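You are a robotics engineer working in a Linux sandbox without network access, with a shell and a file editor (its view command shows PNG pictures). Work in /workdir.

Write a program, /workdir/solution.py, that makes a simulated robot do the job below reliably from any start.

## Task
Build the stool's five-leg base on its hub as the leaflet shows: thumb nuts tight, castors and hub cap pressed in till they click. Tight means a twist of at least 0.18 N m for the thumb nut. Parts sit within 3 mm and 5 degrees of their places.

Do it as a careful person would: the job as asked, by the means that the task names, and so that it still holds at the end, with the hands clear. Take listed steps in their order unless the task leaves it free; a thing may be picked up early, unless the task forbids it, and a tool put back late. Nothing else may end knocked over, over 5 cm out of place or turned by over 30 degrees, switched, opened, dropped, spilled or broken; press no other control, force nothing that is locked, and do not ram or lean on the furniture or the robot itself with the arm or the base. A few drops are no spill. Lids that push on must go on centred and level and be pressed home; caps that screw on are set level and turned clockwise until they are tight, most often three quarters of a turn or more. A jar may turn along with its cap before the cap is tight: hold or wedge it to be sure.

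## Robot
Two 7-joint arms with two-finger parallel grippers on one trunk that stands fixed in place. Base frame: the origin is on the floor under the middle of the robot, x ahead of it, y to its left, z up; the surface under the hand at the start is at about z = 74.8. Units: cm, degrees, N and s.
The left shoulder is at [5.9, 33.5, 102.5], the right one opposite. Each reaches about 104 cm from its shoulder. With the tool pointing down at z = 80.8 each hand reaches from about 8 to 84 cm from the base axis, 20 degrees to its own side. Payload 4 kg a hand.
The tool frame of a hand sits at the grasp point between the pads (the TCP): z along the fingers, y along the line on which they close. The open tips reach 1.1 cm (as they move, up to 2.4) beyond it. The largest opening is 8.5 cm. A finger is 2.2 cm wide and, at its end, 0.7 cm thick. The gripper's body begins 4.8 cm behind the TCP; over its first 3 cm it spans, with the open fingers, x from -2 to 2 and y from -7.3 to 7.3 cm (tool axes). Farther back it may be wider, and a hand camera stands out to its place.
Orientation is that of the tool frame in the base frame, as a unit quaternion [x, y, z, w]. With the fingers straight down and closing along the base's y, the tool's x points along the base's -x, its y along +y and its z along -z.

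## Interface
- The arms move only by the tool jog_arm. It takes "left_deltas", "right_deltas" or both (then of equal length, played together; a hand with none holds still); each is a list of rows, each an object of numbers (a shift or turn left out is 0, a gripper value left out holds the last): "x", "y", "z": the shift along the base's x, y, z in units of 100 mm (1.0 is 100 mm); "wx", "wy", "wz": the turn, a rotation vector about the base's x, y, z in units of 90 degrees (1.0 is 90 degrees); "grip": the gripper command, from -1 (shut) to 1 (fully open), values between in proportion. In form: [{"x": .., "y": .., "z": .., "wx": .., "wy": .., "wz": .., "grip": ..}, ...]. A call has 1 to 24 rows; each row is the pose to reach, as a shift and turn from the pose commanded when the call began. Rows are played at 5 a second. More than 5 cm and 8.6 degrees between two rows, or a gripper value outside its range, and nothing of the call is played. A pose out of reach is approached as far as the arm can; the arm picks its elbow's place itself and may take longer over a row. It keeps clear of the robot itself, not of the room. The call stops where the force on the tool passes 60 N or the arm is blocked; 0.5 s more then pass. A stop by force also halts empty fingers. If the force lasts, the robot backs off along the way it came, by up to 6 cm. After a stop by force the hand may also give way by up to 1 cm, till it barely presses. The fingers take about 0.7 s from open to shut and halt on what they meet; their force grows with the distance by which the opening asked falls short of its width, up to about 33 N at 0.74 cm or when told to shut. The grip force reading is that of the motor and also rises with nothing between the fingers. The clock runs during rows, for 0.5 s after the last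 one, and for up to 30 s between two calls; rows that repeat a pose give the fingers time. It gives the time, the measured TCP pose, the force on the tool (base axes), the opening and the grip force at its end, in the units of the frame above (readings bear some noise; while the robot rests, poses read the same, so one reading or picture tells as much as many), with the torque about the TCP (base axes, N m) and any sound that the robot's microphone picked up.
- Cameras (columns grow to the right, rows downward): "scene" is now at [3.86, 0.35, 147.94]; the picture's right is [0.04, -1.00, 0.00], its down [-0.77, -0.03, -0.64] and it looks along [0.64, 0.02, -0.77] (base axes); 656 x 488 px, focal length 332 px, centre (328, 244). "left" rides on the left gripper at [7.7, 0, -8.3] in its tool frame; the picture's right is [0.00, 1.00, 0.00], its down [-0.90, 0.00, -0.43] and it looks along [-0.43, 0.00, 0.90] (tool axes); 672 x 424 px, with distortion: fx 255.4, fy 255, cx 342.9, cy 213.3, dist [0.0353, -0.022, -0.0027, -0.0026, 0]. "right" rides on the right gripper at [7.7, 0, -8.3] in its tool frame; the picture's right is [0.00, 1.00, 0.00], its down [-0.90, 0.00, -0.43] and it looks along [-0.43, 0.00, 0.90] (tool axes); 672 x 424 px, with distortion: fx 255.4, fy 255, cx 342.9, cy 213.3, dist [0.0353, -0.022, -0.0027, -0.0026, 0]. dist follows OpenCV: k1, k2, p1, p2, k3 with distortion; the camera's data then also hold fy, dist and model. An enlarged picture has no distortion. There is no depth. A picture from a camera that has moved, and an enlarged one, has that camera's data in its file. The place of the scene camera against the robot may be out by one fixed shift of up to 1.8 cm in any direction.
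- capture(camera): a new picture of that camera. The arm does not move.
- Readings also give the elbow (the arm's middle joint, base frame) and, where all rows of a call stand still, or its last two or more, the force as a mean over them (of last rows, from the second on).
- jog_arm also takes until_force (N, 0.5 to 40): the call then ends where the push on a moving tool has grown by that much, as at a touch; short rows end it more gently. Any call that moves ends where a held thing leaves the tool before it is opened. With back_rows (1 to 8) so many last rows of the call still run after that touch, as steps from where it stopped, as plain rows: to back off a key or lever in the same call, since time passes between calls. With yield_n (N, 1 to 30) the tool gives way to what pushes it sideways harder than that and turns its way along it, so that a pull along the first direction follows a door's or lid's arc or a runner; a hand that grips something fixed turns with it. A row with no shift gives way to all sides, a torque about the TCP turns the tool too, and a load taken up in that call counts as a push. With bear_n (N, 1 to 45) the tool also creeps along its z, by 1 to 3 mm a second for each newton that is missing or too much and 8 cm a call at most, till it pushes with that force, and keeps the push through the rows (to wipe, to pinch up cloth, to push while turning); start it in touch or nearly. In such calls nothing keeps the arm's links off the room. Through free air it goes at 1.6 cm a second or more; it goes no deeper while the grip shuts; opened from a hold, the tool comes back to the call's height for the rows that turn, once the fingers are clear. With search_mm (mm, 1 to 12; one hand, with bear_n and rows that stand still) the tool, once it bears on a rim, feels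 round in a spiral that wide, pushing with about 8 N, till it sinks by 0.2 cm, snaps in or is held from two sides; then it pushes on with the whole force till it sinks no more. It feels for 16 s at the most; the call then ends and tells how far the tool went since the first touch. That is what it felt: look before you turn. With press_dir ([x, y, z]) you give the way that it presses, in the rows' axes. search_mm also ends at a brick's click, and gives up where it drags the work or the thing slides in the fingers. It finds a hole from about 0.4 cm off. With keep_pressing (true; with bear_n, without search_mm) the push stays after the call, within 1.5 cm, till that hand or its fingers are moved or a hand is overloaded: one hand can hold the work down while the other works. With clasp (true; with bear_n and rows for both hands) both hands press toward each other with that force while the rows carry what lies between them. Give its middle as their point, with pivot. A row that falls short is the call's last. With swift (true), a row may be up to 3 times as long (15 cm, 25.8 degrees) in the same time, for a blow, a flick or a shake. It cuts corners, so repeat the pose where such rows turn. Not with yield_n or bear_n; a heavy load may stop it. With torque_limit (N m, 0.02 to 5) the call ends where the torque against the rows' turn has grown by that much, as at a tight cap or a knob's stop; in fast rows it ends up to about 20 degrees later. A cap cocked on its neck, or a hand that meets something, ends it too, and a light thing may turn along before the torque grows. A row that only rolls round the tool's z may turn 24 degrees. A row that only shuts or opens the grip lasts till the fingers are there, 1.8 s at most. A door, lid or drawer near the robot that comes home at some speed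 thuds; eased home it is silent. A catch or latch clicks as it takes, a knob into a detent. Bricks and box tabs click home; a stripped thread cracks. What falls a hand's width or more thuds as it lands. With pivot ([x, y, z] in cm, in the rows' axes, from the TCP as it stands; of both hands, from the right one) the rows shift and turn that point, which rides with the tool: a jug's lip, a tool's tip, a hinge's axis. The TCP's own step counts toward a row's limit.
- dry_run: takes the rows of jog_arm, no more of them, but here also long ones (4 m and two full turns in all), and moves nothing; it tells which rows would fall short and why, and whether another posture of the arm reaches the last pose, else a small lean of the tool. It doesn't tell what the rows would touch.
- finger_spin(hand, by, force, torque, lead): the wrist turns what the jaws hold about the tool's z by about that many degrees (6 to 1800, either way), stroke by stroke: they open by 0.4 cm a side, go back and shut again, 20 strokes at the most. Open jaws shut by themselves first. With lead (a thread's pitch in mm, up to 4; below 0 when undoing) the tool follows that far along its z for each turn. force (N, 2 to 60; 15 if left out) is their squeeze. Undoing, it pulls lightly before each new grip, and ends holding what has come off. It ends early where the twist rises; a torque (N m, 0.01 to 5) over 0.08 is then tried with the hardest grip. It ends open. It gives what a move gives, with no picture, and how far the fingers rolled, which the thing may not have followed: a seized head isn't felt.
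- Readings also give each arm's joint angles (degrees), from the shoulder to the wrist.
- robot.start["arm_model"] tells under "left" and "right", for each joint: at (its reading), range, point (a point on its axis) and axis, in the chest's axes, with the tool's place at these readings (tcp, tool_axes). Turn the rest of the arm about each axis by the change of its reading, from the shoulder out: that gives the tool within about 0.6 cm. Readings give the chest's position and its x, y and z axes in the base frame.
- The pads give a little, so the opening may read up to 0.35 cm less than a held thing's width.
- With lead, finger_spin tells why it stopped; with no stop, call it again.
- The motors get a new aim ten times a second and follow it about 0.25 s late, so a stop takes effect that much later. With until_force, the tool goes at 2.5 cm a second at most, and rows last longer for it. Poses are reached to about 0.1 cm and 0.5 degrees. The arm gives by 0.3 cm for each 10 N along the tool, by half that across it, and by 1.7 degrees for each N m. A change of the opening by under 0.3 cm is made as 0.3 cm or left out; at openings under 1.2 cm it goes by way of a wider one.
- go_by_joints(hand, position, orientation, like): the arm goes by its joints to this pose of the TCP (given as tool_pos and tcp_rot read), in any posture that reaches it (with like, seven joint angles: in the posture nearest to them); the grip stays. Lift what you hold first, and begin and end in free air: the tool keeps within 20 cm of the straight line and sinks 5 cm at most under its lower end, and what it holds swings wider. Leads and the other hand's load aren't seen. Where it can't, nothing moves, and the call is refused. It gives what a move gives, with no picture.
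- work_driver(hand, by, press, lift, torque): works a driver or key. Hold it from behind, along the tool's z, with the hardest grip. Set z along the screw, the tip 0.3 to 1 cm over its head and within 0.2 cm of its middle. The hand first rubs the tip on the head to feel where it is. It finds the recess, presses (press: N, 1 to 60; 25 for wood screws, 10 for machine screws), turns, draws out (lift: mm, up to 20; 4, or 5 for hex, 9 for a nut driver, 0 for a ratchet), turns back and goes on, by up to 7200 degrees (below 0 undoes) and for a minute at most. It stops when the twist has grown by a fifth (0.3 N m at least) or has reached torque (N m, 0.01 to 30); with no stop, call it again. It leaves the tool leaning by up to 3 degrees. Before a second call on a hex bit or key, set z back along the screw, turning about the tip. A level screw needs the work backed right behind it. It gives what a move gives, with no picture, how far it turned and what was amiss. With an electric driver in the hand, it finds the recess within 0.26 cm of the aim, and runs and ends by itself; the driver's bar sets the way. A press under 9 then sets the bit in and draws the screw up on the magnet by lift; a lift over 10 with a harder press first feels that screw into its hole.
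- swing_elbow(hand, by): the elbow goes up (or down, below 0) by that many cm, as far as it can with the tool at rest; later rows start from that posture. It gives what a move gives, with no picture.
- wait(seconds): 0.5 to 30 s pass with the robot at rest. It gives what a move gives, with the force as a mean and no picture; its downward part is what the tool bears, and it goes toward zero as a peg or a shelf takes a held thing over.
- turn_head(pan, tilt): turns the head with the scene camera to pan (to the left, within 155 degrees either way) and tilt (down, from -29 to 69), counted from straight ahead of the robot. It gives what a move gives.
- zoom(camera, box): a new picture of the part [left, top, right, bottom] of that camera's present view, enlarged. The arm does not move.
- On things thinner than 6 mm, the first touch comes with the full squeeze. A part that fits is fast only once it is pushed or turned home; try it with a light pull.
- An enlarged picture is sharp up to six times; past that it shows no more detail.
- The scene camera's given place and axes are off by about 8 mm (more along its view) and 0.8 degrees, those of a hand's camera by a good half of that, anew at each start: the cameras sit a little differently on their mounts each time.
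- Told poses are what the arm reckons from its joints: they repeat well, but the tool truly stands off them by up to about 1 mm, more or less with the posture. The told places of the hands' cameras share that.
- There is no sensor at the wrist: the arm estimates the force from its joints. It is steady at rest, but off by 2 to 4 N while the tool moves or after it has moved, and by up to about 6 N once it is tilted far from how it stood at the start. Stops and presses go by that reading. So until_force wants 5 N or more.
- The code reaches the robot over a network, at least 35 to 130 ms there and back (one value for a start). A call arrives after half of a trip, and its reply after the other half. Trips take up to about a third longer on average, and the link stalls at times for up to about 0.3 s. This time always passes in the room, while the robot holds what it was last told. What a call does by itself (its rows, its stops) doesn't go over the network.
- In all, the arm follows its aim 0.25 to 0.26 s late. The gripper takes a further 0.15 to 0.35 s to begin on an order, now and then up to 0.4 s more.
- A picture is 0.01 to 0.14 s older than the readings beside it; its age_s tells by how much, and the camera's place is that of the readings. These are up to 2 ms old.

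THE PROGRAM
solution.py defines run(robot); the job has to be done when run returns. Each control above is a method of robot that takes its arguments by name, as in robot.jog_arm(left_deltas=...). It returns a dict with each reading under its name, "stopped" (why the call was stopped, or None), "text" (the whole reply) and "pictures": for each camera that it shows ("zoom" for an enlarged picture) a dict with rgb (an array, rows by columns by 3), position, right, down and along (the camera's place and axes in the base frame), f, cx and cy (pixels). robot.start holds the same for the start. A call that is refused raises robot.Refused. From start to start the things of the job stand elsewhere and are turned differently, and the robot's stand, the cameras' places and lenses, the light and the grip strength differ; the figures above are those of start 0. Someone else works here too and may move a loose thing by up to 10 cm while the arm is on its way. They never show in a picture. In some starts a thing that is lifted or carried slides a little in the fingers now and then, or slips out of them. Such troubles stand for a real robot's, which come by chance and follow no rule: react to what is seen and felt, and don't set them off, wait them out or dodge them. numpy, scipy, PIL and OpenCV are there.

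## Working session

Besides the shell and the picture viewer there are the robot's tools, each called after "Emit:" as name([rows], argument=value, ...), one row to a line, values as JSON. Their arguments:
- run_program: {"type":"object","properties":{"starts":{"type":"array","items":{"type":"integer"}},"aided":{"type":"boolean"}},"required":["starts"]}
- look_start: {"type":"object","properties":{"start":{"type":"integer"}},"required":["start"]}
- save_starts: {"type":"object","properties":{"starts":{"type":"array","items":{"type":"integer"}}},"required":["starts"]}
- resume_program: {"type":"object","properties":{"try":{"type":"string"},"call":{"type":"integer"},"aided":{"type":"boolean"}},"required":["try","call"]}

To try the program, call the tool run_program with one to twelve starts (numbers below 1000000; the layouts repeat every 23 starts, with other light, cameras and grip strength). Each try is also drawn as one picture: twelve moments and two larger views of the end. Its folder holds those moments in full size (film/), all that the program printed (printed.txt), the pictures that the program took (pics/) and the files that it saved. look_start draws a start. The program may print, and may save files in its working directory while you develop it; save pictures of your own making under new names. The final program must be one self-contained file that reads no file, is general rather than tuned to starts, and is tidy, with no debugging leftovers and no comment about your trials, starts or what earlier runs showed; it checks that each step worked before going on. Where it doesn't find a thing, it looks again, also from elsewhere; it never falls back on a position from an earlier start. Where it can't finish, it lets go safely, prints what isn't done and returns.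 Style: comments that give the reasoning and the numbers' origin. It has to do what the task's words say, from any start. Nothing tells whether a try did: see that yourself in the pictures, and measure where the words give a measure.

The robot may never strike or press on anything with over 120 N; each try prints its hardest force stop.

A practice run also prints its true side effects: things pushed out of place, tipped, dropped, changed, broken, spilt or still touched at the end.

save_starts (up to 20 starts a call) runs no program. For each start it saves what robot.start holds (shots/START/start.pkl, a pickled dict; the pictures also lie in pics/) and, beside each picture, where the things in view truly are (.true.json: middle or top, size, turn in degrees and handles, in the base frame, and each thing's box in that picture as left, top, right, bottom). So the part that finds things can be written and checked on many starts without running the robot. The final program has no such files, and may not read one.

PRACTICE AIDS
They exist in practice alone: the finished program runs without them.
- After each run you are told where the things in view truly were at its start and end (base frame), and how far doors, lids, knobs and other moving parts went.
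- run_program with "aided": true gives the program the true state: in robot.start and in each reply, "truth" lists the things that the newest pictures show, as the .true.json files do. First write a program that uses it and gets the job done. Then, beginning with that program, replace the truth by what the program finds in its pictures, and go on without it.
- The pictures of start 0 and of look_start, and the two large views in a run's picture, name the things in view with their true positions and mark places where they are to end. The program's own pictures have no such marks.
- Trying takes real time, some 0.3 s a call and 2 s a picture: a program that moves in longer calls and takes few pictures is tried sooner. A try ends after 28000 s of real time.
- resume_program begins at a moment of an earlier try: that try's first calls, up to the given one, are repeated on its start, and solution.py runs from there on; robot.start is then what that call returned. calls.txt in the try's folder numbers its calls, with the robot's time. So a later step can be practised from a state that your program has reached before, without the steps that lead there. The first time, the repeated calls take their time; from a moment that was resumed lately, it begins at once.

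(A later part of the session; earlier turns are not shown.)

Emit:
run_program(starts=[12,13,14,15,16,17,18,19,20], aided=false)

```text
start 12: the program ran to its end; ended at 3562 s after 1809 calls; force stops 0; side effects: none; picture: runs/018_start12/film.png
truly, at the start (base frame, cm): stool leg middle [34.6, 38.4, 75.2], turned 90.0 degrees; stool leg middle [41.6, 27.0, 75.2], turned 79.0 degrees; stool leg middle [48.0, 30.1, 75.2], turned 90.0 degrees; stool leg middle [55.7, 25.0, 75.2], turned -95.0 degrees; stool leg middle [68.6, 33.0, 75.2], turned -176.0 degrees; clamp ring middle [41.3, -39.7, 76.2], turned -73.0 degrees; thumb nut middle [65.7, -19.5, 75.2], turned -46.0 degrees; stool castor middle [49.8, -17.8, 77.4], turned -14.0 degrees; thumb nut middle [74.4, -41.7, 75.2], turned -32.0 degrees; stool castor middle [41.8, -10.5, 77.4], turned -155.0 degrees; thumb nut middle [60.2, -22.7, 75.3], turned -134.0 degrees; stool castor middle [58.6, -5.6, 77.4], turned 148.0 degrees; thumb nut middle [36.1, -22.6, 75.2], turned 89.0 degrees; stool castor middle [56.6, -31.7, 78.1], turned 59.0 degrees; thumb nut middle [48.8, -26.0, 75.2], turned -39.0 degrees; stool castor middle [68.7, -11.3, 76.4], turned -115.0 degrees
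truly, at the end (base frame, cm): stool leg middle [61.6, -5.5, 78.8], turned 0.0 degrees; stool leg middle [40.8, -12.3, 78.8], turned -144.0 degrees; stool leg middle [53.5, 5.4, 78.8], turned 72.0 degrees; stool leg middle [40.7, 1.2, 78.8], turned 144.0 degrees; stool leg middle [53.6, -16.4, 78.8], turned -72.0 degrees; clamp ring middle [49.9, -5.5, 80.6], turned -162.0 degrees; thumb nut middle [51.6, -10.4, 81.6], turned -126.0 degrees; stool castor middle [56.1, -24.1, 81.4], turned -72.0 degrees; thumb nut middle [51.6, -0.5, 81.6], turned -17.0 degrees; stool castor middle [34.2, 6.0, 81.4], turned 144.0 degrees; thumb nut middle [55.2, -5.5, 81.6], turned 0.0 degrees; stool castor middle [69.7, -5.4, 81.4], turned 1.0 degrees; thumb nut middle [45.8, -2.4, 81.6], turned 21.0 degrees; stool castor middle [56.0, 13.1, 81.4], turned 72.0 degrees; thumb nut middle [45.8, -8.5, 81.6], turned 148.0 degrees; stool castor middle [34.2, -17.0, 81.4], turned -143.0 degrees
the castor doesn't go in; it goes back to be taken anew
the castor doesn't go in; it goes back to be taken anew
the castor doesn't go in; it goes back to be taken anew
the castor doesn't go in; it goes back to be taken anew
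a part slipped out of the fingers
the castor doesn't sit in the fingers as it should; it goes back to be taken anew
a part slipped out of the fingers
a part slipped out of the fingers
The base is built.

start 13: the program ran to its end; ended at 2558 s after 1288 calls; force stops 0; side effects: none; picture: runs/018_start13/film.png
truly, at the start (base frame, cm): stool leg middle [31.8, 37.7, 75.2], turned 102.0 degrees; stool leg middle [32.0, 18.8, 75.2], turned -89.0 degrees; stool leg middle [39.7, 20.3, 75.2], turned -86.0 degrees; stool leg middle [60.0, 28.6, 75.2], turned -167.0 degrees; stool leg middle [54.5, 13.2, 75.2], turned 160.0 degrees; clamp ring middle [34.9, -42.2, 76.2], turned -75.0 degrees; thumb nut middle [56.7, -12.4, 75.2], turned 170.0 degrees; stool castor middle [52.8, -34.3, 77.0], turned -128.0 degrees; thumb nut middle [27.3, -25.9, 75.2], turned -6.0 degrees; stool castor middle [46.1, -14.2, 77.4], turned 81.0 degrees; thumb nut middle [46.9, -32.8, 76.0], turned -36.0 degrees; stool castor middle [27.6, -20.8, 76.5], turned -162.0 degrees; thumb nut middle [72.0, -38.6, 75.2], turned -73.0 degrees; stool castor middle [35.7, -23.9, 76.2], turned 89.0 degrees; thumb nut middle [50.9, -53.5, 75.2], turned 99.0 degrees; stool castor middle [62.0, 2.3, 76.2], turned 56.0 degrees
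truly, at the end (base frame, cm): stool leg middle [51.5, -5.5, 78.8], turned 0.0 degrees; stool leg middle [30.7, 1.2, 78.8], turned 144.0 degrees; stool leg middle [30.7, -12.3, 78.8], turned -144.0 degrees; stool leg middle [43.5, -16.4, 78.8], turned -73.0 degrees; stool leg middle [43.6, 5.4, 78.8], turned 72.0 degrees; clamp ring middle [39.9, -5.5, 80.6], turned -18.0 degrees; thumb nut middle [45.2, -5.5, 81.6], turned 91.0 degrees; stool castor middle [47.4, -29.6, 78.6], turned 165.0 degrees; thumb nut middle [41.6, -10.4, 81.6], turned 154.0 degrees; stool castor middle [54.9, -29.6, 78.6], turned 165.0 degrees; thumb nut middle [46.9, -32.8, 76.0], turned -36.0 degrees; stool castor middle [39.8, -30.0, 78.6], turned 180.0 degrees; thumb nut middle [41.6, -0.6, 81.6], turned -42.0 degrees; stool castor middle [35.7, -23.9, 76.2], turned 89.0 degrees; thumb nut middle [35.8, -8.6, 81.6], turned 109.0 degrees; stool castor middle [62.0, 2.3, 76.2], turned 56.0 degrees

start 14: the program ran to its end; ended at 2105 s after 773 calls; force stops 0; side effects: none; picture: runs/018_start14/film.png
truly, at the start (base frame, cm): stool leg middle [37.1, 43.9, 75.2], turned -94.0 degrees; stool leg middle [43.8, 43.2, 75.2], turned -93.0 degrees; stool leg middle [49.7, 42.3, 75.2], turned -92.0 degrees; stool leg middle [64.5, 45.3, 75.2], turned -106.0 degrees; stool leg middle [52.0, 30.7, 75.2], turned -177.0 degrees; clamp ring middle [41.0, -24.8, 76.2], turned -65.0 degrees; thumb nut middle [76.5, -26.1, 75.2], turned 38.0 degrees; stool castor middle [34.7, -9.6, 76.5], turned -62.0 degrees; thumb nut middle [62.0, -3.5, 75.2], turned 104.0 degrees; stool castor middle [53.7, -0.7, 77.4], turned -150.0 degrees; thumb nut middle [69.0, -6.2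, 75.2], turned 17.0 degrees; stool castor middle [58.2, -40.3, 76.2], turned 38.0 degrees; thumb nut middle [58.1, -9.7, 75.1], turned -154.0 degrees; stool castor middle [66.8, 19.8, 76.8], turned 141.0 degrees; thumb nut middle [68.5, 0.3, 75.2], turned -67.0 degrees; stool castor middle [63.5, -19.8, 77.0], turned 122.0 degrees
truly, at the end (base frame, cm): stool leg middle [40.7, 2.7, 78.8], turned -144.0 degrees; stool leg middle [53.5, 20.4, 78.8], turned 72.0 degrees; stool leg middle [40.7, 16.2, 78.8], turned 144.0 degrees; stool leg middle [61.5, 9.4, 78.8], turned 0.0 degrees; stool leg middle [53.6, -1.4, 78.8], turned -72.0 degrees; clamp ring middle [50.1, 9.5, 80.6], turned -18.0 degrees; thumb nut middle [45.8, 12.6, 81.6], turned 105.0 degrees; stool castor middle [56.0, 28.1, 81.4], turned 72.0 degrees; thumb nut middle [51.6, 4.6, 81.6], turned -165.0 degrees; stool castor middle [56.1, -9.1, 81.4], turned -72.0 degrees; thumb nut middle [55.2, 9.5, 81.6], turned -16.0 degrees; stool castor middle [34.2, 20.9, 81.4], turned 144.0 degrees; thumb nut middle [45.8, 6.4, 81.6], turned 105.0 degrees; stool castor middle [69.6, 9.5, 81.4], turned 0.0 degrees; thumb nut middle [51.6, 14.4, 81.6], turned -42.0 degrees; stool castor middle [34.2, -2.1, 81.4], turned -144.0 degrees
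The base is built.

start 15: the program ran to its end; ended at 2049 s after 712 calls; force stops 0; side effects: none; picture: runs/018_start15/film.png
truly, at the start (base frame, cm): stool leg middle [73.8, 48.4, 75.2], turned -58.0 degrees; stool leg middle [42.4, 42.8, 75.2], turned 30.0 degrees; stool leg middle [47.9, 31.1, 75.2], turned 8.0 degrees; stool leg middle [61.3, 50.4, 75.2], turned -95.0 degrees; stool leg middle [70.3, 30.3, 75.2], turned -28.0 degrees; clamp ring middle [46.6, -27.4, 76.2], turned -77.0 degrees; thumb nut middle [58.1, -26.3, 76.0], turned -15.0 degrees; stool castor middle [72.2, -3.0, 76.2], turned 18.0 degrees; thumb nut middle [68.6, -25.6, 76.0], turned 76.0 degrees; stool castor middle [53.7, -4.8, 77.4], turned 22.0 degrees; thumb nut middle [55.6, -39.3, 75.2], turned -122.0 degrees; stool castor middle [37.2, -11.7, 76.2], turned -94.0 degrees; thumb nut middle [79.8, -24.4, 75.2], turned 153.0 degrees; stool castor middle [62.1, 17.0, 77.4], turned 157.0 degrees; thumb nut middle [45.7, -8.1, 75.2], turned 137.0 degrees; stool castor middle [77.3, -16.3, 76.2], turned -23.0 degrees
truly, at the end (base frame, cm): stool leg middle [58.6, -1.5, 78.8], turned -72.0 degrees; stool leg middle [45.7, 2.7, 78.8], turned -144.0 degrees; stool leg middle [58.6, 20.4, 78.8], turned 72.0 degrees; stool leg middle [45.7, 16.2, 78.8], turned 144.0 degrees; stool leg middle [66.5, 9.5, 78.8], turned 0.0 degrees; clamp ring middle [55.1, 9.5, 80.6], turned -90.0 degrees; thumb nut middle [56.6, 4.6, 81.6], turned -110.0 degrees; stool castor middle [61.1, 28.1, 81.4], turned 72.0 degrees; thumb nut middle [50.8, 12.6, 81.6], turned -21.0 degrees; stool castor middle [39.2, -2.1, 81.4], turned -143.0 degrees; thumb nut middle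 [60.2, 9.5, 81.6], turned -4.0 degrees; stool castor middle [61.1, -9.2, 81.4], turned -72.0 degrees; thumb nut middle [56.6, 14.5, 81.6], turned -131.0 degrees; stool castor middle [39.2, 21.0, 81.4], turned 144.0 degrees; thumb nut middle [50.8, 6.5, 81.6], turned 96.0 degrees; stool castor middle [74.6, 9.4, 81.4], turned 0.0 degrees
The base is built.

start 16: the program ran to its end; ended at 2200 s after 818 calls; force stops 0; side effects: none; picture: runs/018_start16/film.png
truly, at the start (base frame, cm): stool leg middle [39.0, 43.5, 75.2], turned -87.0 degrees; stool leg middle [47.7, 46.7, 75.2], turned -106.0 degrees; stool leg middle [53.6, 28.7, 75.2], turned -156.0 degrees; stool leg middle [59.6, 44.9, 75.2], turned -57.0 degrees; stool leg middle [75.6, 49.8, 75.2], turned 48.0 degrees; clamp ring middle [54.8, -26.8, 76.1], turned -67.0 degrees; thumb nut middle [58.2, -11.9, 76.0], turned -166.0 degrees; stool castor middle [45.5, 12.4, 77.4], turned 159.0 degrees; thumb nut middle [69.7, -29.6, 76.0], turned -22.0 degrees; stool castor middle [57.7, -1.0, 77.4], turned 99.0 degrees; thumb nut middle [67.2, -17.9, 76.0], turned -45.0 degrees; stool castor middle [40.8, -9.1, 76.2], turned -122.0 degrees; thumb nut middle [91.2, -31.8, 75.2], turned -143.0 degrees; stool castor middle [71.2, -4.8, 76.2], turned -27.0 degrees; thumb nut middle [81.5, -19.3, 75.2], turned 33.0 degrees; stool castor middle [77.2, -27.4, 76.4], turned -56.0 degrees
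truly, at the end (base frame, cm): stool leg middle [45.8, 2.8, 78.8], turned -144.0 degrees; stool leg middle [45.8, 16.2, 78.8], turned 144.0 degrees; stool leg middle [58.6, -1.4, 78.8], turned -72.0 degrees; stool leg middle [58.6, 20.4, 78.8], turned 72.0 degrees; stool leg middle [66.5, 9.4, 78.8], turned 0.0 degrees; clamp ring middle [55.0, 9.6, 80.6], turned -18.0 degrees; thumb nut middle [50.8, 6.4, 81.6], turned 105.0 degrees; stool castor middle [39.2, 21.0, 81.4], turned 144.0 degrees; thumb nut middle [56.6, 4.6, 81.6], turned -18.0 degrees; stool castor middle [74.6, 9.5, 81.4], turned 0.0 degrees; thumb nut middle [50.8, 12.6, 81.6], turned 14.0 degrees; stool castor middle [61.1, -9.1, 81.4], turned -72.0 degrees; thumb nut middle [60.2, 9.5, 81.6], turned -67.0 degrees; stool castor middle [61.1, 28.1, 81.4], turned 71.0 degrees; thumb nut middle [56.6, 14.4, 81.6], turned -170.0 degrees; stool castor middle [39.2, -2.0, 81.4], turned -144.0 degrees
The base is built.

start 17: the program ran to its end; ended at 2372 s after 948 calls; force stops 0; side effects: none; picture: runs/018_start17/film.png
truly, at the start (base frame, cm): stool leg middle [58.1, -25.7, 75.2], turned -44.0 degrees; stool leg middle [92.6, -28.2, 75.2], turned 34.0 degrees; stool leg middle [68.0, -18.8, 75.2], turned -106.0 degrees; stool leg middle [89.6, -17.5, 75.2], turned 39.0 degrees; stool leg middle [83.1, -36.7, 75.2], turned 142.0 degrees; clamp ring middle [25.2, -66.3, 76.0], turned -130.0 degrees; thumb nut middle [38.2, -70.6, 76.0], turned -25.0 degrees; stool castor middle [34.3, -56.3, 76.8], turned 159.0 degrees; thumb nut middle [24.6, -84.5, 75.2], turned -1.0 degrees; stool castor middle [41.8, -45.4, 77.4], turned 102.0 degrees; thumb nut middle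 [27.8, -48.7, 75.2], turned 55.0 degrees; stool castor middle [45.2, -80.4, 77.0], turned 158.0 degrees; thumb nut middle [60.7, -69.3, 75.2], turned 165.0 degrees; stool castor middle [55.0, -64.7, 76.6], turned 137.0 degrees; thumb nut middle [25.6, -94.4, 75.2], turned -143.0 degrees; stool castor middle [52.6, -70.3, 76.2], turned 21.0 degrees
truly, at the end (base frame, cm): stool leg middle [50.8, -35.0, 78.8], turned 99.0 degrees; stool leg middle [62.9, -41.1, 78.8], turned 27.0 degrees; stool leg middle [41.4, -44.5, 78.8], turned 171.0 degrees; stool leg middle [60.8, -54.5, 78.8], turned -45.0 degrees; stool leg middle [47.4, -56.6, 78.8], turned -117.0 degrees; clamp ring middle [52.7, -46.3, 80.6], turned -135.0 degrees; thumb nut middle [57.3, -44.0, 81.6], turned -174.0 degrees; stool castor middle [49.6, -27.0, 81.4], turned 99.0 degrees; thumb nut middle [50.3, -51.0, 81.6], turned 5.0 degrees; stool castor middle [43.7, -63.8, 81.4], turned -116.0 degrees; thumb nut middle [47.5, -45.5, 81.6], turned 102.0 degrees; stool castor middle [33.4, -43.2, 81.4], turned 171.0 degrees; thumb nut middle [56.3, -50.0, 81.6], turned -177.0 degrees; stool castor middle [66.6, -60.2, 81.4], turned -45.0 degrees; thumb nut middle [51.9, -41.2, 81.6], turned -69.0 degrees; stool castor middle [70.1, -37.4, 81.4], turned 28.0 degrees
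the hub isn't to be seen
there is no way to go on with the thumb nut
there is no way to go on with the thumb nut
The base is built.

start 18: the program ran to its end; ended at 2182 s after 816 calls; force stops 0; side effects: none; picture: runs/018_start18/film.png
truly, at the start (base frame, cm): stool leg middle [70.0, 38.8, 75.2], turned 93.0 degrees; stool leg middle [33.4, 37.7, 75.2], turned 117.0 degrees; stool leg middle [43.8, 31.5, 75.2], turned -97.0 degrees; stool leg middle [56.4, 15.0, 75.2], turned -61.0 degrees; stool leg middle [56.1, 33.6, 75.2], turned -155.0 degrees; clamp ring middle [44.5, -33.5, 76.1], turned -92.0 degrees; thumb nut middle [70.8, -40.7, 75.2], turned -159.0 degrees; stool castor middle [35.4, -19.9, 76.5], turned 47.0 degrees; thumb nut middle [62.4, -14.3, 75.2], turned 83.0 degrees; stool castor middle [72.3, -29.9, 76.2], turned -48.0 degrees; thumb nut middle [27.0, -15.1, 75.2], turned 59.0 degrees; stool castor middle [62.3, -8.6, 76.5], turned -166.0 degrees; thumb nut middle [59.9, -19.0, 75.2], turned -69.0 degrees; stool castor middle [37.1, -8.0, 77.4], turned -54.0 degrees; thumb nut middle [54.9, -18.4, 75.2], turned -170.0 degrees; stool castor middle [61.0, -29.9, 77.0], turned 46.0 degrees
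truly, at the end (base frame, cm): stool leg middle [48.5, 10.3, 78.8], turned 72.0 degrees; stool leg middle [56.4, -0.4, 78.8], turned 0.0 degrees; stool leg middle [35.8, 6.3, 78.8], turned 144.0 degrees; stool leg middle [48.6, -11.5, 78.8], turned -71.0 degrees; stool leg middle [35.6, -7.2, 78.8], turned -144.0 degrees; clamp ring middle [45.1, -0.5, 80.6], turned 126.0 degrees; thumb nut middle [40.8, 2.6, 81.6], turned -138.0 degrees; stool castor middle [51.2, -19.1, 81.4], turned -72.0 degrees; thumb nut middle [46.6, -5.4, 81.6], turned 86.0 degrees; stool castor middle [29.1, -12.0, 81.4], turned -144.0 degrees; thumb nut middle [46.6, 4.5, 81.6], turned 132.0 degrees; stool castor middle [51.0, 18.1, 81.4], turned 73.0 degrees; thumb nut middle [50.2, -0.5, 81.6], turned 151.0 degrees; stool castor middle [29.2, 11.0, 81.4], turned 144.0 degrees; thumb nut middle [40.8, -3.5, 81.6], turned 172.0 degrees; stool castor middle [64.5, -0.5, 81.4], turned 0.0 degrees
a part slipped out of the fingers
The base is built.

start 19: the program ran to its end; ended at 3500 s after 1468 calls; force stops 0; side effects: none; picture: runs/018_start19/film.png
truly, at the start (base frame, cm): stool leg middle [42.5, 39.3, 75.2], turned -87.0 degrees; stool leg middle [49.7, 49.6, 75.2], turned -90.0 degrees; stool leg middle [54.8, 47.3, 75.2], turned -92.0 degrees; stool leg middle [62.4, 42.1, 75.2], turned -77.0 degrees; stool leg middle [73.1, 43.7, 75.2], turned -116.0 degrees; clamp ring middle [46.4, -20.5, 76.2], turned -66.0 degrees; thumb nut middle [46.3, -1.3, 75.2], turned 16.0 degrees; stool castor middle [47.5, 8.1, 77.4], turned 66.0 degrees; thumb nut middle [61.4, -35.1, 75.2], turned 75.0 degrees; stool castor middle [82.3, -17.9, 76.2], turned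 68.0 degrees; thumb nut middle [66.1, -1.8, 75.2], turned 130.0 degrees; stool castor middle [44.7, 20.1, 77.4], turned 73.0 degrees; thumb nut middle [62.8, -13.6, 76.0], turned 143.0 degrees; stool castor middle [64.0, 9.2, 77.4], turned 56.0 degrees; thumb nut middle [78.0, 4.5, 75.2], turned -104.0 degrees; stool castor middle [51.4, -4.5, 76.5], turned 102.0 degrees
truly, at the end (base frame, cm): stool leg middle [45.7, 21.3, 78.8], turned 144.0 degrees; stool leg middle [58.6, 3.6, 78.8], turned -72.0 degrees; stool leg middle [66.5, 14.5, 78.8], turned 0.0 degrees; stool leg middle [45.7, 7.8, 78.8], turned -144.0 degrees; stool leg middle [58.5, 25.4, 78.8], turned 72.0 degrees; clamp ring middle [55.0, 14.6, 80.6], turned -90.0 degrees; thumb nut middle [50.8, 11.5, 81.6], turned 56.0 degrees; stool castor middle [61.1, 33.1, 81.4], turned 73.0 degrees; thumb nut middle [60.2, 14.5, 81.6], turned 96.0 degrees; stool castor middle [61.1, -4.1, 81.4], turned -72.0 degrees; thumb nut middle [56.6, 9.6, 81.6], turned -160.0 degrees; stool castor middle [39.1, 26.0, 81.4], turned 144.0 degrees; thumb nut middle [50.8, 17.6, 81.6], turned 179.0 degrees; stool castor middle [39.2, 3.0, 81.4], turned -144.0 degrees; thumb nut middle [56.6, 19.5, 81.6], turned 100.0 degrees; stool castor middle [51.3, -4.3, 76.5], turned 104.0 degrees
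the castor doesn't go in; it goes back to be taken anew
the castor doesn't go in; it goes back to be taken anew
the castor doesn't go in; it goes back to be taken anew
the castor doesn't go in; it goes back to be taken anew
there is no way to go on with the castor
there is no way to go on with the castor
there is no way to go on with the castor
there is no way to go on with the castor
there is no way to go on with the castor
there is no way to go on with the castor
there is no way to go on with the castor
there is no way to go on with the castor
there is no way to go on with the castor
there is no way to go on with the castor
there is no way to go on with the castor

start 20: the program ran to its end; ended at 2078 s after 764 calls; force stops 0; side effects: none; picture: runs/018_start20/film.png
truly, at the start (base frame, cm): stool leg middle [34.4, 25.1, 75.2], turned -86.0 degrees; stool leg middle [40.6, 31.1, 75.2], turned -94.0 degrees; stool leg middle [39.1, 13.3, 75.2], turned -3.0 degrees; stool leg middle [54.5, 34.4, 75.2], turned -87.0 degrees; stool leg middle [66.5, 20.9, 75.2], turned -107.0 degrees; clamp ring middle [41.2, -43.0, 76.2], turned -70.0 degrees; thumb nut middle [32.8, -21.0, 75.2], turned -91.0 degrees; stool castor middle [60.1, -11.4, 77.4], turned -175.0 degrees; thumb nut middle [79.2, -45.6, 75.2], turned 91.0 degrees; stool castor middle [80.3, -34.7, 76.2], turned -4.0 degrees; thumb nut middle [74.0, -40.5, 75.2], turned 155.0 degrees; stool castor middle [63.0, -55.1, 76.2], turned 109.0 degrees; thumb nut middle [37.5, -22.5, 75.2], turned 37.0 degrees; stool castor middle [62.7, -24.6, 76.2], turned -159.0 degrees; thumb nut middle [70.1, -21.8, 75.2], turned -130.0 degrees; stool castor middle [63.4, -36.8, 77.0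], turned 157.0 degrees
truly, at the end (base frame, cm): stool leg middle [40.7, 1.3, 78.8], turned 144.0 degrees; stool leg middle [53.6, -16.4, 78.8], turned -72.0 degrees; stool leg middle [53.6, 5.4, 78.8], turned 72.0 degrees; stool leg middle [61.5, -5.5, 78.8], turned 0.0 degrees; stool leg middle [40.7, -12.3, 78.8], turned -144.0 degrees; clamp ring middle [50.0, -5.4, 80.6], turned -18.0 degrees; thumb nut middle [55.2, -5.5, 81.6], turned 126.0 degrees; stool castor middle [34.1, -17.0, 81.4], turned -144.0 degrees; thumb nut middle [45.8, -2.4, 81.6], turned -70.0 degrees; stool castor middle [69.6, -5.5, 81.4], turned 0.0 degrees; thumb nut middle [51.6, -0.5, 81.6], turned 131.0 degrees; stool castor middle [56.1, 13.2, 81.4], turned 72.0 degrees; thumb nut middle [45.8, -8.5, 81.6], turned -18.0 degrees; stool castor middle [56.1, -24.1, 81.4], turned -72.0 degrees; thumb nut middle [51.6, -10.4, 81.6], turned -105.0 degrees; stool castor middle [34.2, 6.1, 81.4], turned 144.0 degrees
The base is built.
```

```bash
cd /workdir; ls; ls dev tmp | head -100; wc -l dev/p*.py; cat ev.sh; cat mk.sh
```

```text
__pycache__
dev
ev.sh
mk.sh
mont.py
pics
runs
sh.py
shots
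solution.py
start0
tmp
dev:
fit0.py
k0.py
lab.py
models0.py
p00_head.py
p10_geometry.py
p20_shapes.py
p30_vision.py
p40_scene.py
p50_robot.py
p60_planner.py
p70_job.py
v0.py
x0.py
x1.py
x2.py
z_log.py

tmp:
a.png
a.py
b.png
c.png
c1.py
c2.py
c3.py
c4.py
c5.py
cal4.pkl
calls.log
cols.pkl
dev_014
e.py
e10.py
e11.py
e12.py
ed.py
h0_left0.png
h0_left1.png
h0_left2.png
h0_right0.png
h0_right1.png
h0_right2.png
h0_right3.png
h0_right4.png
h0_right5.png
h10_left0.png
h10_left1.png
h10_left2.png
h10_right0.png
h10_right1.png
h10_right2.png
h10_right3.png
h10_right4.png
h10_right5.png
h11_left0.png
h11_left1.png
h11_left2.png
h11_right0.png
h11_right1.png
h11_right2.png
h11_right3.png
h11_right4.png
h11_right5.png
h1_left0.png
h1_left1.png
h1_left2.png
h1_right0.png
h1_right1.png
h1_right2.png
h1_right3.png
h1_right4.png
h1_right5.png
h2_left0.png
h2_left1.png
h2_left2.png
h2_right0.png
h2_right1.png
h2_right2.png
h2_right3.png
h2_right4.png
h2_right5.png
h4_left0.png
h4_left1.png
h4_left2.png
h4_right0.png
h4_right1.png
h4_right2.png
h4_right3.png
h4_right4.png
h4_right5.png
h5_left0.png
h5_left1.png
h5_left2.png
h5_right0.png
h5_right1.png
h5_right2.png
h5_right3.png
h5_right4.png
    14 dev/p00_head.py
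   183 dev/p10_geometry.py
   140 dev/p20_shapes.py
   214 dev/p30_vision.py
   377 dev/p40_scene.py
   282 dev/p50_robot.py
   378 dev/p60_planner.py
   416 dev/p70_job.py
  2004 total
#!/bin/bash
# ev.sh run start [from] [lines]: events from call number on, shortened
f=$(printf "runs/%03d_start%s/log.txt" $1 $2)
awk -v a=${3:-0} '{n=substr($1,2)+0} n>=a' $f | sed -E 's/ t[0-9]+ +/ /; s/thumb nut/nut/g; s/\[ +/[/g; s/ +/ /g; s/; the commanded pose.*//; s/the twist at the wrist rose to the torque asked for/TIGHT/; s/0\.0+\b/0/g; s/-?0\. /0 /g' | head -${4:-40} | cut -c1-${5:-190}
#!/bin/bash
# mk.sh [final]
cd /workdir; cat dev/p[0-9][0-9]_*.py > solution.py
[ "$1" == final ] || cat dev/z_log.py >> solution.py
python -m py_compile solution.py && wc -l solution.py; python -m pyflakes solution.py 2>/dev/null | head
```

```bash
cd /workdir; cat dev/p00_head.py dev/p10_geometry.py dev/p20_shapes.py
```

```text
"""Builds the five-leg base of a stool on its hub: legs, clamp ring, thumb nuts, castors, hub cap."""

import collections
import copy
import functools
import itertools

import cv2
import numpy as np
from scipy import ndimage
from scipy.linalg import block_diag
from scipy.spatial.transform import Rotation


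# ----------------------------------------------------------------------------------------------
# Poses and meshes. Lengths are in cm and angles in degrees; a pose is a 4 x 4 matrix.
# ----------------------------------------------------------------------------------------------

EX, EY, EZ = np.eye(3)


def unit(v):
    return v / (np.linalg.norm(v, axis=-1, keepdims=True) + 1e-12)


def angle_between(a, b):
    return np.degrees(np.arccos(np.clip(np.sum(unit(a) * unit(b), -1), -1, 1)))


def heading(v):
    return np.degrees(np.arctan2(v[..., 1], v[..., 0]))


def wrapped(angle, period=360):
    return (angle + period / 2) % period - period / 2


def pose(position=(0, 0, 0), rotation=np.eye(3)):
    """One pose, or a stack of them from stacks of positions and rotation matrices."""
    position, rotation = np.asarray(position, float), np.asarray(rotation, float)
    T = np.zeros(np.broadcast_shapes(position.shape[:-1], rotation.shape[:-2]) + (4, 4))
    T[..., :3, :3], T[..., :3, 3], T[..., 3, 3] = rotation, position, 1
    return T


def shift(x=0.0, y=0.0, z=0.0):
    return pose((x, y, z))


def turn(axis, degrees):
    vectors = np.asarray(axis, float) * np.asarray(degrees, float)[..., None]
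    matrices = Rotation.from_rotvec(vectors.reshape(-1, 3), degrees=True).as_matrix()
    return pose(rotation=matrices.reshape(vectors.shape + (3,)))


def nudge(step):
    """The pose of six numbers: a shift and a rotation vector."""
    step = np.asarray(step, float)
    return pose(step[..., :3], Rotation.from_rotvec(step[..., 3:], degrees=True).as_matrix())


def step_of(T):
    """The inverse of nudge."""
    return np.concatenate([T[..., :3, 3], Rotation.from_matrix(T[..., :3, :3]).as_rotvec(degrees=True)], -1)


def swing(a, b):
    """The shortest turn that takes direction a to direction b."""
    axis = np.cross(a, b)
    if np.linalg.norm(axis) < 1e-9:
        axis = np.cross(a, EX if abs(a[0]) < 0.9 else EY)
    return turn(unit(axis), angle_between(a, b))


def are_near(poses, T, length, degrees):
    """Whether a pose, or each of a stack, is within so many cm and degrees of T."""
    trace = np.sum(poses[..., :3, :3] * T[:3, :3], (-1, -2))
    return (np.linalg.norm(poses[..., :3, 3] - T[:3, 3], axis=-1) < length) & (trace > 1 + 2 * np.cos(np.radians(degrees)))


def inverse(T):
    return np.linalg.inv(T)


def carried(T, points):
    """Points (n x 3) moved by a pose, or by each of a stack of poses."""
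    points = np.asarray(points, float)
    if points.ndim == 1:
        return T[..., :3, :3] @ points + T[..., :3, 3]
    return points @ np.swapaxes(T[..., :3, :3], -1, -2) + T[..., None, :3, 3]


# The paints that things have. The gripper and the room around the table may have any colour.
# A piece of a mesh is a pair: flat quads (n x 4 x 3), and their paints.
BLACK, DARK, GREY, STEEL, RED, BRASS, BLUE, WOOD, TABLE, PAPER, GRIPPER, ROOM = range(12)


def lathe(profile, paint, sides=40, arc=(0, 360), at=np.eye(4)):
    """A profile of (radius, height) points, running upward on the outside, swept round z."""
    angles = np.radians(np.linspace(*arc, sides + 1))
    r, z = np.array(profile, float).T
    v = np.stack([np.outer(r, np.cos(angles)), np.outer(r, np.sin(angles)), np.outer(z, np.ones(sides + 1))], -1)
    quads = np.stack([v[:-1, :-1], v[:-1, 1:], v[1:, 1:], v[1:, :-1]], 2).reshape(-1, 4, 3)
    paints = np.repeat(np.broadcast_to(paint, len(r) - 1), sides)
    if arc[1] - arc[0] < 360 and profile[0] == profile[-1]:
        quads, paints = np.concatenate([quads, [v[:4, 0], v[3::-1, -1]]]), np.append(paints, paints[:2])
    return carried(at, quads), paints


def rod(radius, low, high, paint, sides=20, at=np.eye(4)):
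    return lathe([(0, low), (radius, low), (radius, high), (0, high)], paint, sides, at=at)


def prism(outline, low, high, paint, at=np.eye(4)):
    """An anticlockwise outline, each point of it visible from its middle, drawn out along z."""
    a = np.array(outline, float)
    b, middle = np.roll(a, -1, 0), np.broadcast_to(a.mean(0), a.shape)
    a0, b0, m0, a1, b1, m1 = (np.column_stack([p, np.full(len(a), z)]) for z in (low, high) for p in (a, b, middle))
    quads = np.concatenate([np.stack(q, 1) for q in ((a0, b0, b1, a1), (m1, m1, a1, b1), (m0, m0, b0, a0))])
    return carried(at, quads), np.full(len(quads), paint)


def block(x, y, z, paint, at=np.eye(4)):
    """A box, given by its ranges along the three axes."""
    (x0, x1), (y0, y1) = sorted(x), sorted(y)
    return prism([(x0, y0), (x1, y0), (x1, y1), (x0, y1)], *sorted(z), paint, at)


class Shape:
    """A painted mesh, with points along those of its edges that can show in a picture."""

    def __init__(self, pieces, spacing=0.3):
        self.quads = np.concatenate([quads for quads, _ in pieces])
        self.paints = np.concatenate([paints for _, paints in pieces])
        q = self.quads
        self.normals = unit(np.cross(q[:, 2] - q[:, 0], q[:, 3] - q[:, 1]))
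        corners, index = np.unique(q.reshape(-1, 3).round(4) + 0.0, axis=0, return_inverse=True)
        self.corners = corners
        self.middle = (corners.min(0) + corners.max(0)) / 2
        self.radius = np.linalg.norm(corners - self.middle, axis=1).max()
        owner = {(a, b): (face, k) for face, quad in enumerate(index.reshape(-1, 4).tolist())
                 for k, (a, b) in enumerate(zip(quad, quad[1:] + quad[:1])) if a != b}
        edges = np.array([(face, k, owner[b, a][0]) for (a, b), (face, k) in owner.items()
                          if (b, a) in owner and face < owner[b, a][0]])
        one, k, other = edges.T
        bend = angle_between(self.normals[one], self.normals[other])
        keep = (bend > 1) | (self.paints[one] != self.paints[other])
        one, k, other, bend = one[keep], k[keep], other[keep], bend[keep]
        start, end = q[one, k], q[one, (k + 1) % 4]
        count = np.maximum(1, np.linalg.norm(end - start, axis=1) // spacing).astype(int)
        which = np.repeat(np.arange(len(one)), count)
        share = np.concatenate([(np.arange(n) + 0.5) / n for n in count])[:, None]
        self.edge_points = start[which] + share * (end - start)[which]
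        self.edge_spans = ((end - start) / count[:, None])[which]
        self.edge_faces = np.column_stack([one, other])[which]
        # Inside the outline an edge shows where the paint changes, and at a sharp bend in bare metal.
        paints = self.paints[self.edge_faces]
        self.edge_shows = (paints[:, 0] != paints[:, 1]) | ((paints[:, 0] == STEEL) & (bend[which] > 60))

    def cast(self, eye, rays):
        """For rays from the eye (in the shape's frame): how many ray lengths to the first face, and that face."""
        q = self.quads - eye
        plane = np.sum(q[:, 0] * self.normals, 1)
        front = np.flatnonzero(plane < 0)
        depth, face = np.full(len(rays), np.inf), np.full(len(rays), -1)
        walls = unit(np.cross(q[front], np.roll(q[front], -1, 1))).transpose(1, 2, 0).astype(np.float32)
        ways = unit(rays).astype(np.float32)
        inside = ways @ walls[0] <= 1e-6
        for wall in walls[1:]:
            inside &= ways @ wall <= 1e-6
        ray, hit = np.divmod(np.flatnonzero(inside), max(1, len(front)))
        hit = front[hit]
        far = plane[hit] / np.minimum(np.sum(rays[ray] * self.normals[hit], 1), -1e-9)
        order = np.argsort(-far)
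        depth[ray[order]], face[ray[order]] = far[order], hit[order]
        return depth, face

    def outline(self, eye, count):
        """About so many of the edge points that the eye sees.

        Gives the points, a way outward at each, the length of edge that each stands for, and the paints
        on the inner and outer side. The outer paint is -1 where the shape ends.
        """
        sight = self.edge_points - eye
        facing = -np.einsum("nij,nj->ni", self.normals[self.edge_faces], unit(sight))
        rim = (facing[:, 0] > 0) != (facing[:, 1] > 0)
        shown = np.flatnonzero(rim | (self.edge_shows & (facing.min(1) > 0.12)))
        index = shown[np.linspace(0, len(shown) - 1, min(count, len(shown))).astype(int)]
        sight = sight[index]
        # The first face lies to the left of the edge's way, so this points away from the face that is seen.
        near = (facing[index, 0] <= 0).astype(int)
        across = np.cross(unit(sight), self.edge_spans[index]) * (1 - 2 * near)[:, None]
        outward, length = unit(across), np.linalg.norm(across, axis=1) * len(shown) / len(index)
        depth, face = self.cast(eye, sight + 0.03 * outward)
        seen = depth > 1 - 0.15 / np.linalg.norm(sight, axis=1)
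        inner, outer = self.paints[self.edge_faces[index, near]], np.where(face < 0, -1, self.paints[face])
        return self.edge_points[index][seen], outward[seen], length[seen], inner[seen], outer[seen]


# ----------------------------------------------------------------------------------------------
# The things of the job. Their sizes were measured in enlarged pictures of the hand cameras.
# ----------------------------------------------------------------------------------------------

FIFTHS = turn(EZ, 72.0 * np.arange(5))
HUB_HEIGHT = 3.6  # of the hub's disc over the table
STUD_CIRCLE, STUD_TOP, TUBE_TOP = 5.2, 3.7, 3.95
LEG_LENGTH, LEG_HEIGHT = 12.8, 2.4  # from hole to hole, and upright
RING_PLATE = 0.4
STEM_OFFSET, STEM_COLLAR, STEM_LENGTH = 1.7, 2.85, 1.92
STEM_MIDDLE = np.array([-STEM_OFFSET, 0, -STEM_COLLAR - STEM_LENGTH / 2])
CAP_PLUG = 0.87
RAIL_TOP = 3.26
RAIL_HOLES = pose([(7.5 * k, 0, RAIL_TOP) for k in range(-2, 3)])


def stand_pieces():
    """The hub on its jig. The origin is on top of the disc, and x points to a stud."""
    floor = 1.2 - HUB_HEIGHT
    corner = [(15.78 + 3 * np.cos(a), 3 * np.sin(a), 0) for a in np.radians([-36, -18, 0, 18, 36])]
    hub = [(0, -0.4), (7.05, -0.4), (7.05, 0), (2.36, 0), (2.36, TUBE_TOP), (1.93, TUBE_TOP), (1.93, 0), (0, 0)]
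    pieces = [lathe(hub, STEEL), prism(carried(FIFTHS, corner).reshape(-1, 3)[:, :2], -HUB_HEIGHT, floor, WOOD)]
    for at in FIFTHS:
        pieces += [rod(0.29, 0, STUD_TOP, STEEL, 10, at @ shift(STUD_CIRCLE)),
                   block((14.9, 16.33), (-1.67, 1.67), (floor, 0), WOOD, at)]
        for side in (1, -1):
            pieces += [block((4.6, 6.58), (1.69 * side, 1.9 * side), (0, 0.97), STEEL, at),
                       block((14.9, 16.33), (1.4 * side, 1.73 * side), (0, 0.9), WOOD, at)]
    return pieces


def kit_pieces():
    """The kit's board, with a rail that has holes for castors, two bars for the ring, and pins for nuts."""
    pieces = [block((-17.8, 18.2), (-20, 3.3), (0, 0.8), WOOD), block((-16.3, 16.7), (-1.5, 1.5), (0.8, RAIL_TOP), WOOD)]
    pieces += [rod(0.6, 1, RAIL_TOP + 0.01, BLACK, 14, shift(*hole[:2, 3])) for hole in RAIL_HOLES]
    pieces += [block((x - 0.5, x + 0.5), (-19, -7), (0.8, 1.6), WOOD) for x in (-13.8, -5.8)]
    pins = [(1.6, -9), (7.7, -9), (13.9, -9), (1.6, -16), (7.7, -16)]
    return pieces + [rod(0.25, 0.8, 1.4, WOOD, 6, shift(x, y)) for x, y in pins]


def leaflet_pieces():
    """A card that leans back. Its face is cut into strips, so that the height map follows its slope."""
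    side = [(z, 0) for z in np.linspace(0, 30.4, 17)] + [(30.4, 0.3), (0, 0.3)]
    at = shift(z=0.15) @ turn(EY, 30) @ pose(rotation=np.array([EZ, EX, EY]).T)
    return [prism(side, -21.2, 21.2, PAPER, at)]


def leg_pieces():
    """The origin is at the bottom of the small hole, x points to the tip, and the ribs are up."""
    end = [(1.6 * np.cos(a), 1.6 * np.sin(a)) for a in np.radians(np.linspace(90, 270, 13))]
    pockets = [[(1.62, 1.2), (1.62, -1.29), (2.96, -1.24)], [(1.88, 1.28), (3.27, -1.22), (4.58, 1.17)],
               [(3.57, -1.21), (6.18, -1.09), (4.92, 1.16)], [(5.25, 1.14), (6.55, -1.15), (7.8, 1.02)],
               [(6.95, -1.06), (9.38, -0.95), (8.2, 1.1)], [(8.63, 0.99), (9.85, -1.05), (11.0, 0.88)],
               [(10.32, -0.9), (11.38, -0.86), (11.38, 0.87)]]
    top = LEG_HEIGHT - 0.1, LEG_HEIGHT + 0.01
    return [prism(end + [(1.6, -1.6), (11.8, -1.14), (11.8, 1.14), (1.6, 1.6)], 0, LEG_HEIGHT, DARK),
            rod(1.35, 0, LEG_HEIGHT, DARK, 24, shift(LEG_LENGTH)),
            rod(0.345, -0.01, top[1], BLACK, 12), rod(0.575, *top, BLACK, 12, shift(LEG_LENGTH)),
            *(prism(pocket, *top, BLACK) for pocket in pockets)]


def ring_pieces():
    """The origin is under the middle, and x points to a hole. Open sheets leave the holes free."""
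    t = RING_PLATE
    pieces = [lathe([(5.65, 0), (6.8, 0), (6.8, t), (5.65, t)], STEEL, 60),
              lathe([(4.75, t), (2.86, t), (2.86, 1.2), (2.45, 1.2), (2.45, 0), (4.75, 0)], STEEL, 40)]
    for at in FIFTHS:
        pieces += [lathe([(0.95, t), (0.36, t), (0.36, 0), (0.95, 0)], STEEL, 16, at=at @ shift(STUD_CIRCLE)),
                   lathe([(5.7, t), (4.7, t)], STEEL, 6, (6, 66), at), lathe([(4.7, 0), (5.7, 0)], STEEL, 6, (6, 66), at)]
    return pieces


def nut_pieces():
    """The origin is under the brass sleeve. The ten shallow lobes of the knob are replaced by their mean radius."""
    return [lathe([(0, 0), (0.68, 0), (0.68, 1.19), (1.325, 1.19), (1.325, 2.4), (0, 2.4)], [BRASS, BRASS, RED, RED, RED], 44)]


def castor_pieces():
    """The origin is in the middle of the twin wheel, y along its axle; the stem points down, at x < 0."""
    axle = turn(EX, -90)
    half = [(1.77, 0.46), (2.0, 0.46), (2.0, 1.9), (1.92, 2.08), (1.74, 2.16), (1.475, 2.16), (0, 2.2)]
    paints = [GREY] * 5 + [DARK]
    tip = -STEM_COLLAR - STEM_LENGTH
    stem = [(0, tip), (0.445, tip), (0.545, tip + 0.12), (0.545, -STEM_COLLAR), (0.83, -STEM_COLLAR),
            (0.83, -2.56), (0.83, 0.04), (0, 0.04)]
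    hood = [(2.05, -2.07), (2.3, -2.07), (2.3, 2.07), (2.05, 2.07), (2.05, -2.07)]
    return [lathe([(r, -y) for r, y in half[::-1]] + half, paints[::-1] + [DARK] + paints, 28, at=axle),
            lathe(hood, DARK, 14, (5.7, 174.3), axle),
            lathe(stem, [STEEL] * 5 + [DARK] * 2, 16, at=shift(-STEM_OFFSET))]


def cap_pieces():
    """The origin is under the plug."""
    return [lathe([(0, 0), (1.85, 0), (1.85, CAP_PLUG), (2.35, CAP_PLUG), (2.35, 1.65), (2.15, 1.8), (0, 1.8)], BLUE, 32)]


def finger_joint(opening):
    """A finger swings on a link of 5.715 cm: where that link ends (y, z in the tool frame), and its angle."""
    angle = np.arcsin(opening / 11.43 - 0.094)
    return np.array([1.27 + 5.715 * np.sin(angle), 5.715 * np.cos(angle) - 7.72]), angle


def fingertip(opening):
    """How far the fingers reach beyond the TCP: 1.07 when open, 2.4 when shut."""
    return finger_joint(opening)[0][1] + 4.45


def finger_pieces(opening):
    """Both fingers with their links, drawn in the plane in which they swing."""
    joint, angle = finger_joint(opening)
    pad, tip = opening / 2, fingertip(opening)
    outer = joint + (1.79, -0.65)
    knuckle = np.array([3.06, -8.37]) + 3.17 * np.array([np.sin(angle + 0.99), np.cos(angle + 0.99)])

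    def link(a, b, half):
        along = unit(b - a) * half
        across = np.array([-along[1], along[0]])
        return [a - along - across, b + along - across, b + along + across, a - along + across]

    plates = [([(pad, tip - 3.75), (pad + 0.75, tip - 3.75), (pad + 0.75, tip), (pad, tip)], 1.1),
              ([joint + (-0.6, -0.5), outer + (0.5, -0.5), outer + (0.5, 0.5), (pad + 1.5, tip - 2.3),
                (pad + 0.75, tip - 1.7), (pad + 0.2, tip - 3.75)], 1.35),
              (link(np.array([1.27, -7.72]), joint, 0.55), 1.95),
              (link(knuckle, outer, 0.55), 1.35), (link(np.array([3.06, -8.37]), knuckle, 0.6), 1.35)]
    plane = pose(rotation=np.array([EY, EZ, EX]).T)
    return [prism(outline, -half, half, GRIPPER, turn(EZ, side) @ plane) for outline, half in plates for side in (0, 180)]


def body_pieces():
    """The gripper's body, the hand camera on its bracket, and the wrist."""
    return [block((-2, 2), (-3.8, 3.8), (-9, -6.2), GRIPPER), rod(3.9, -14.5, -8, GRIPPER, 12),
            block((3, 9.6), (-2.4, 2.4), (-12.5, -8.6), GRIPPER), rod(4.6, -33, -14.5, GRIPPER, 12),
            block((3, 8.5), (-4.8, 4.8), (-19, -14), GRIPPER)]


@functools.lru_cache(None)
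def gripper_shape(opening):
    return Shape(finger_pieces(opening) + body_pieces())
```

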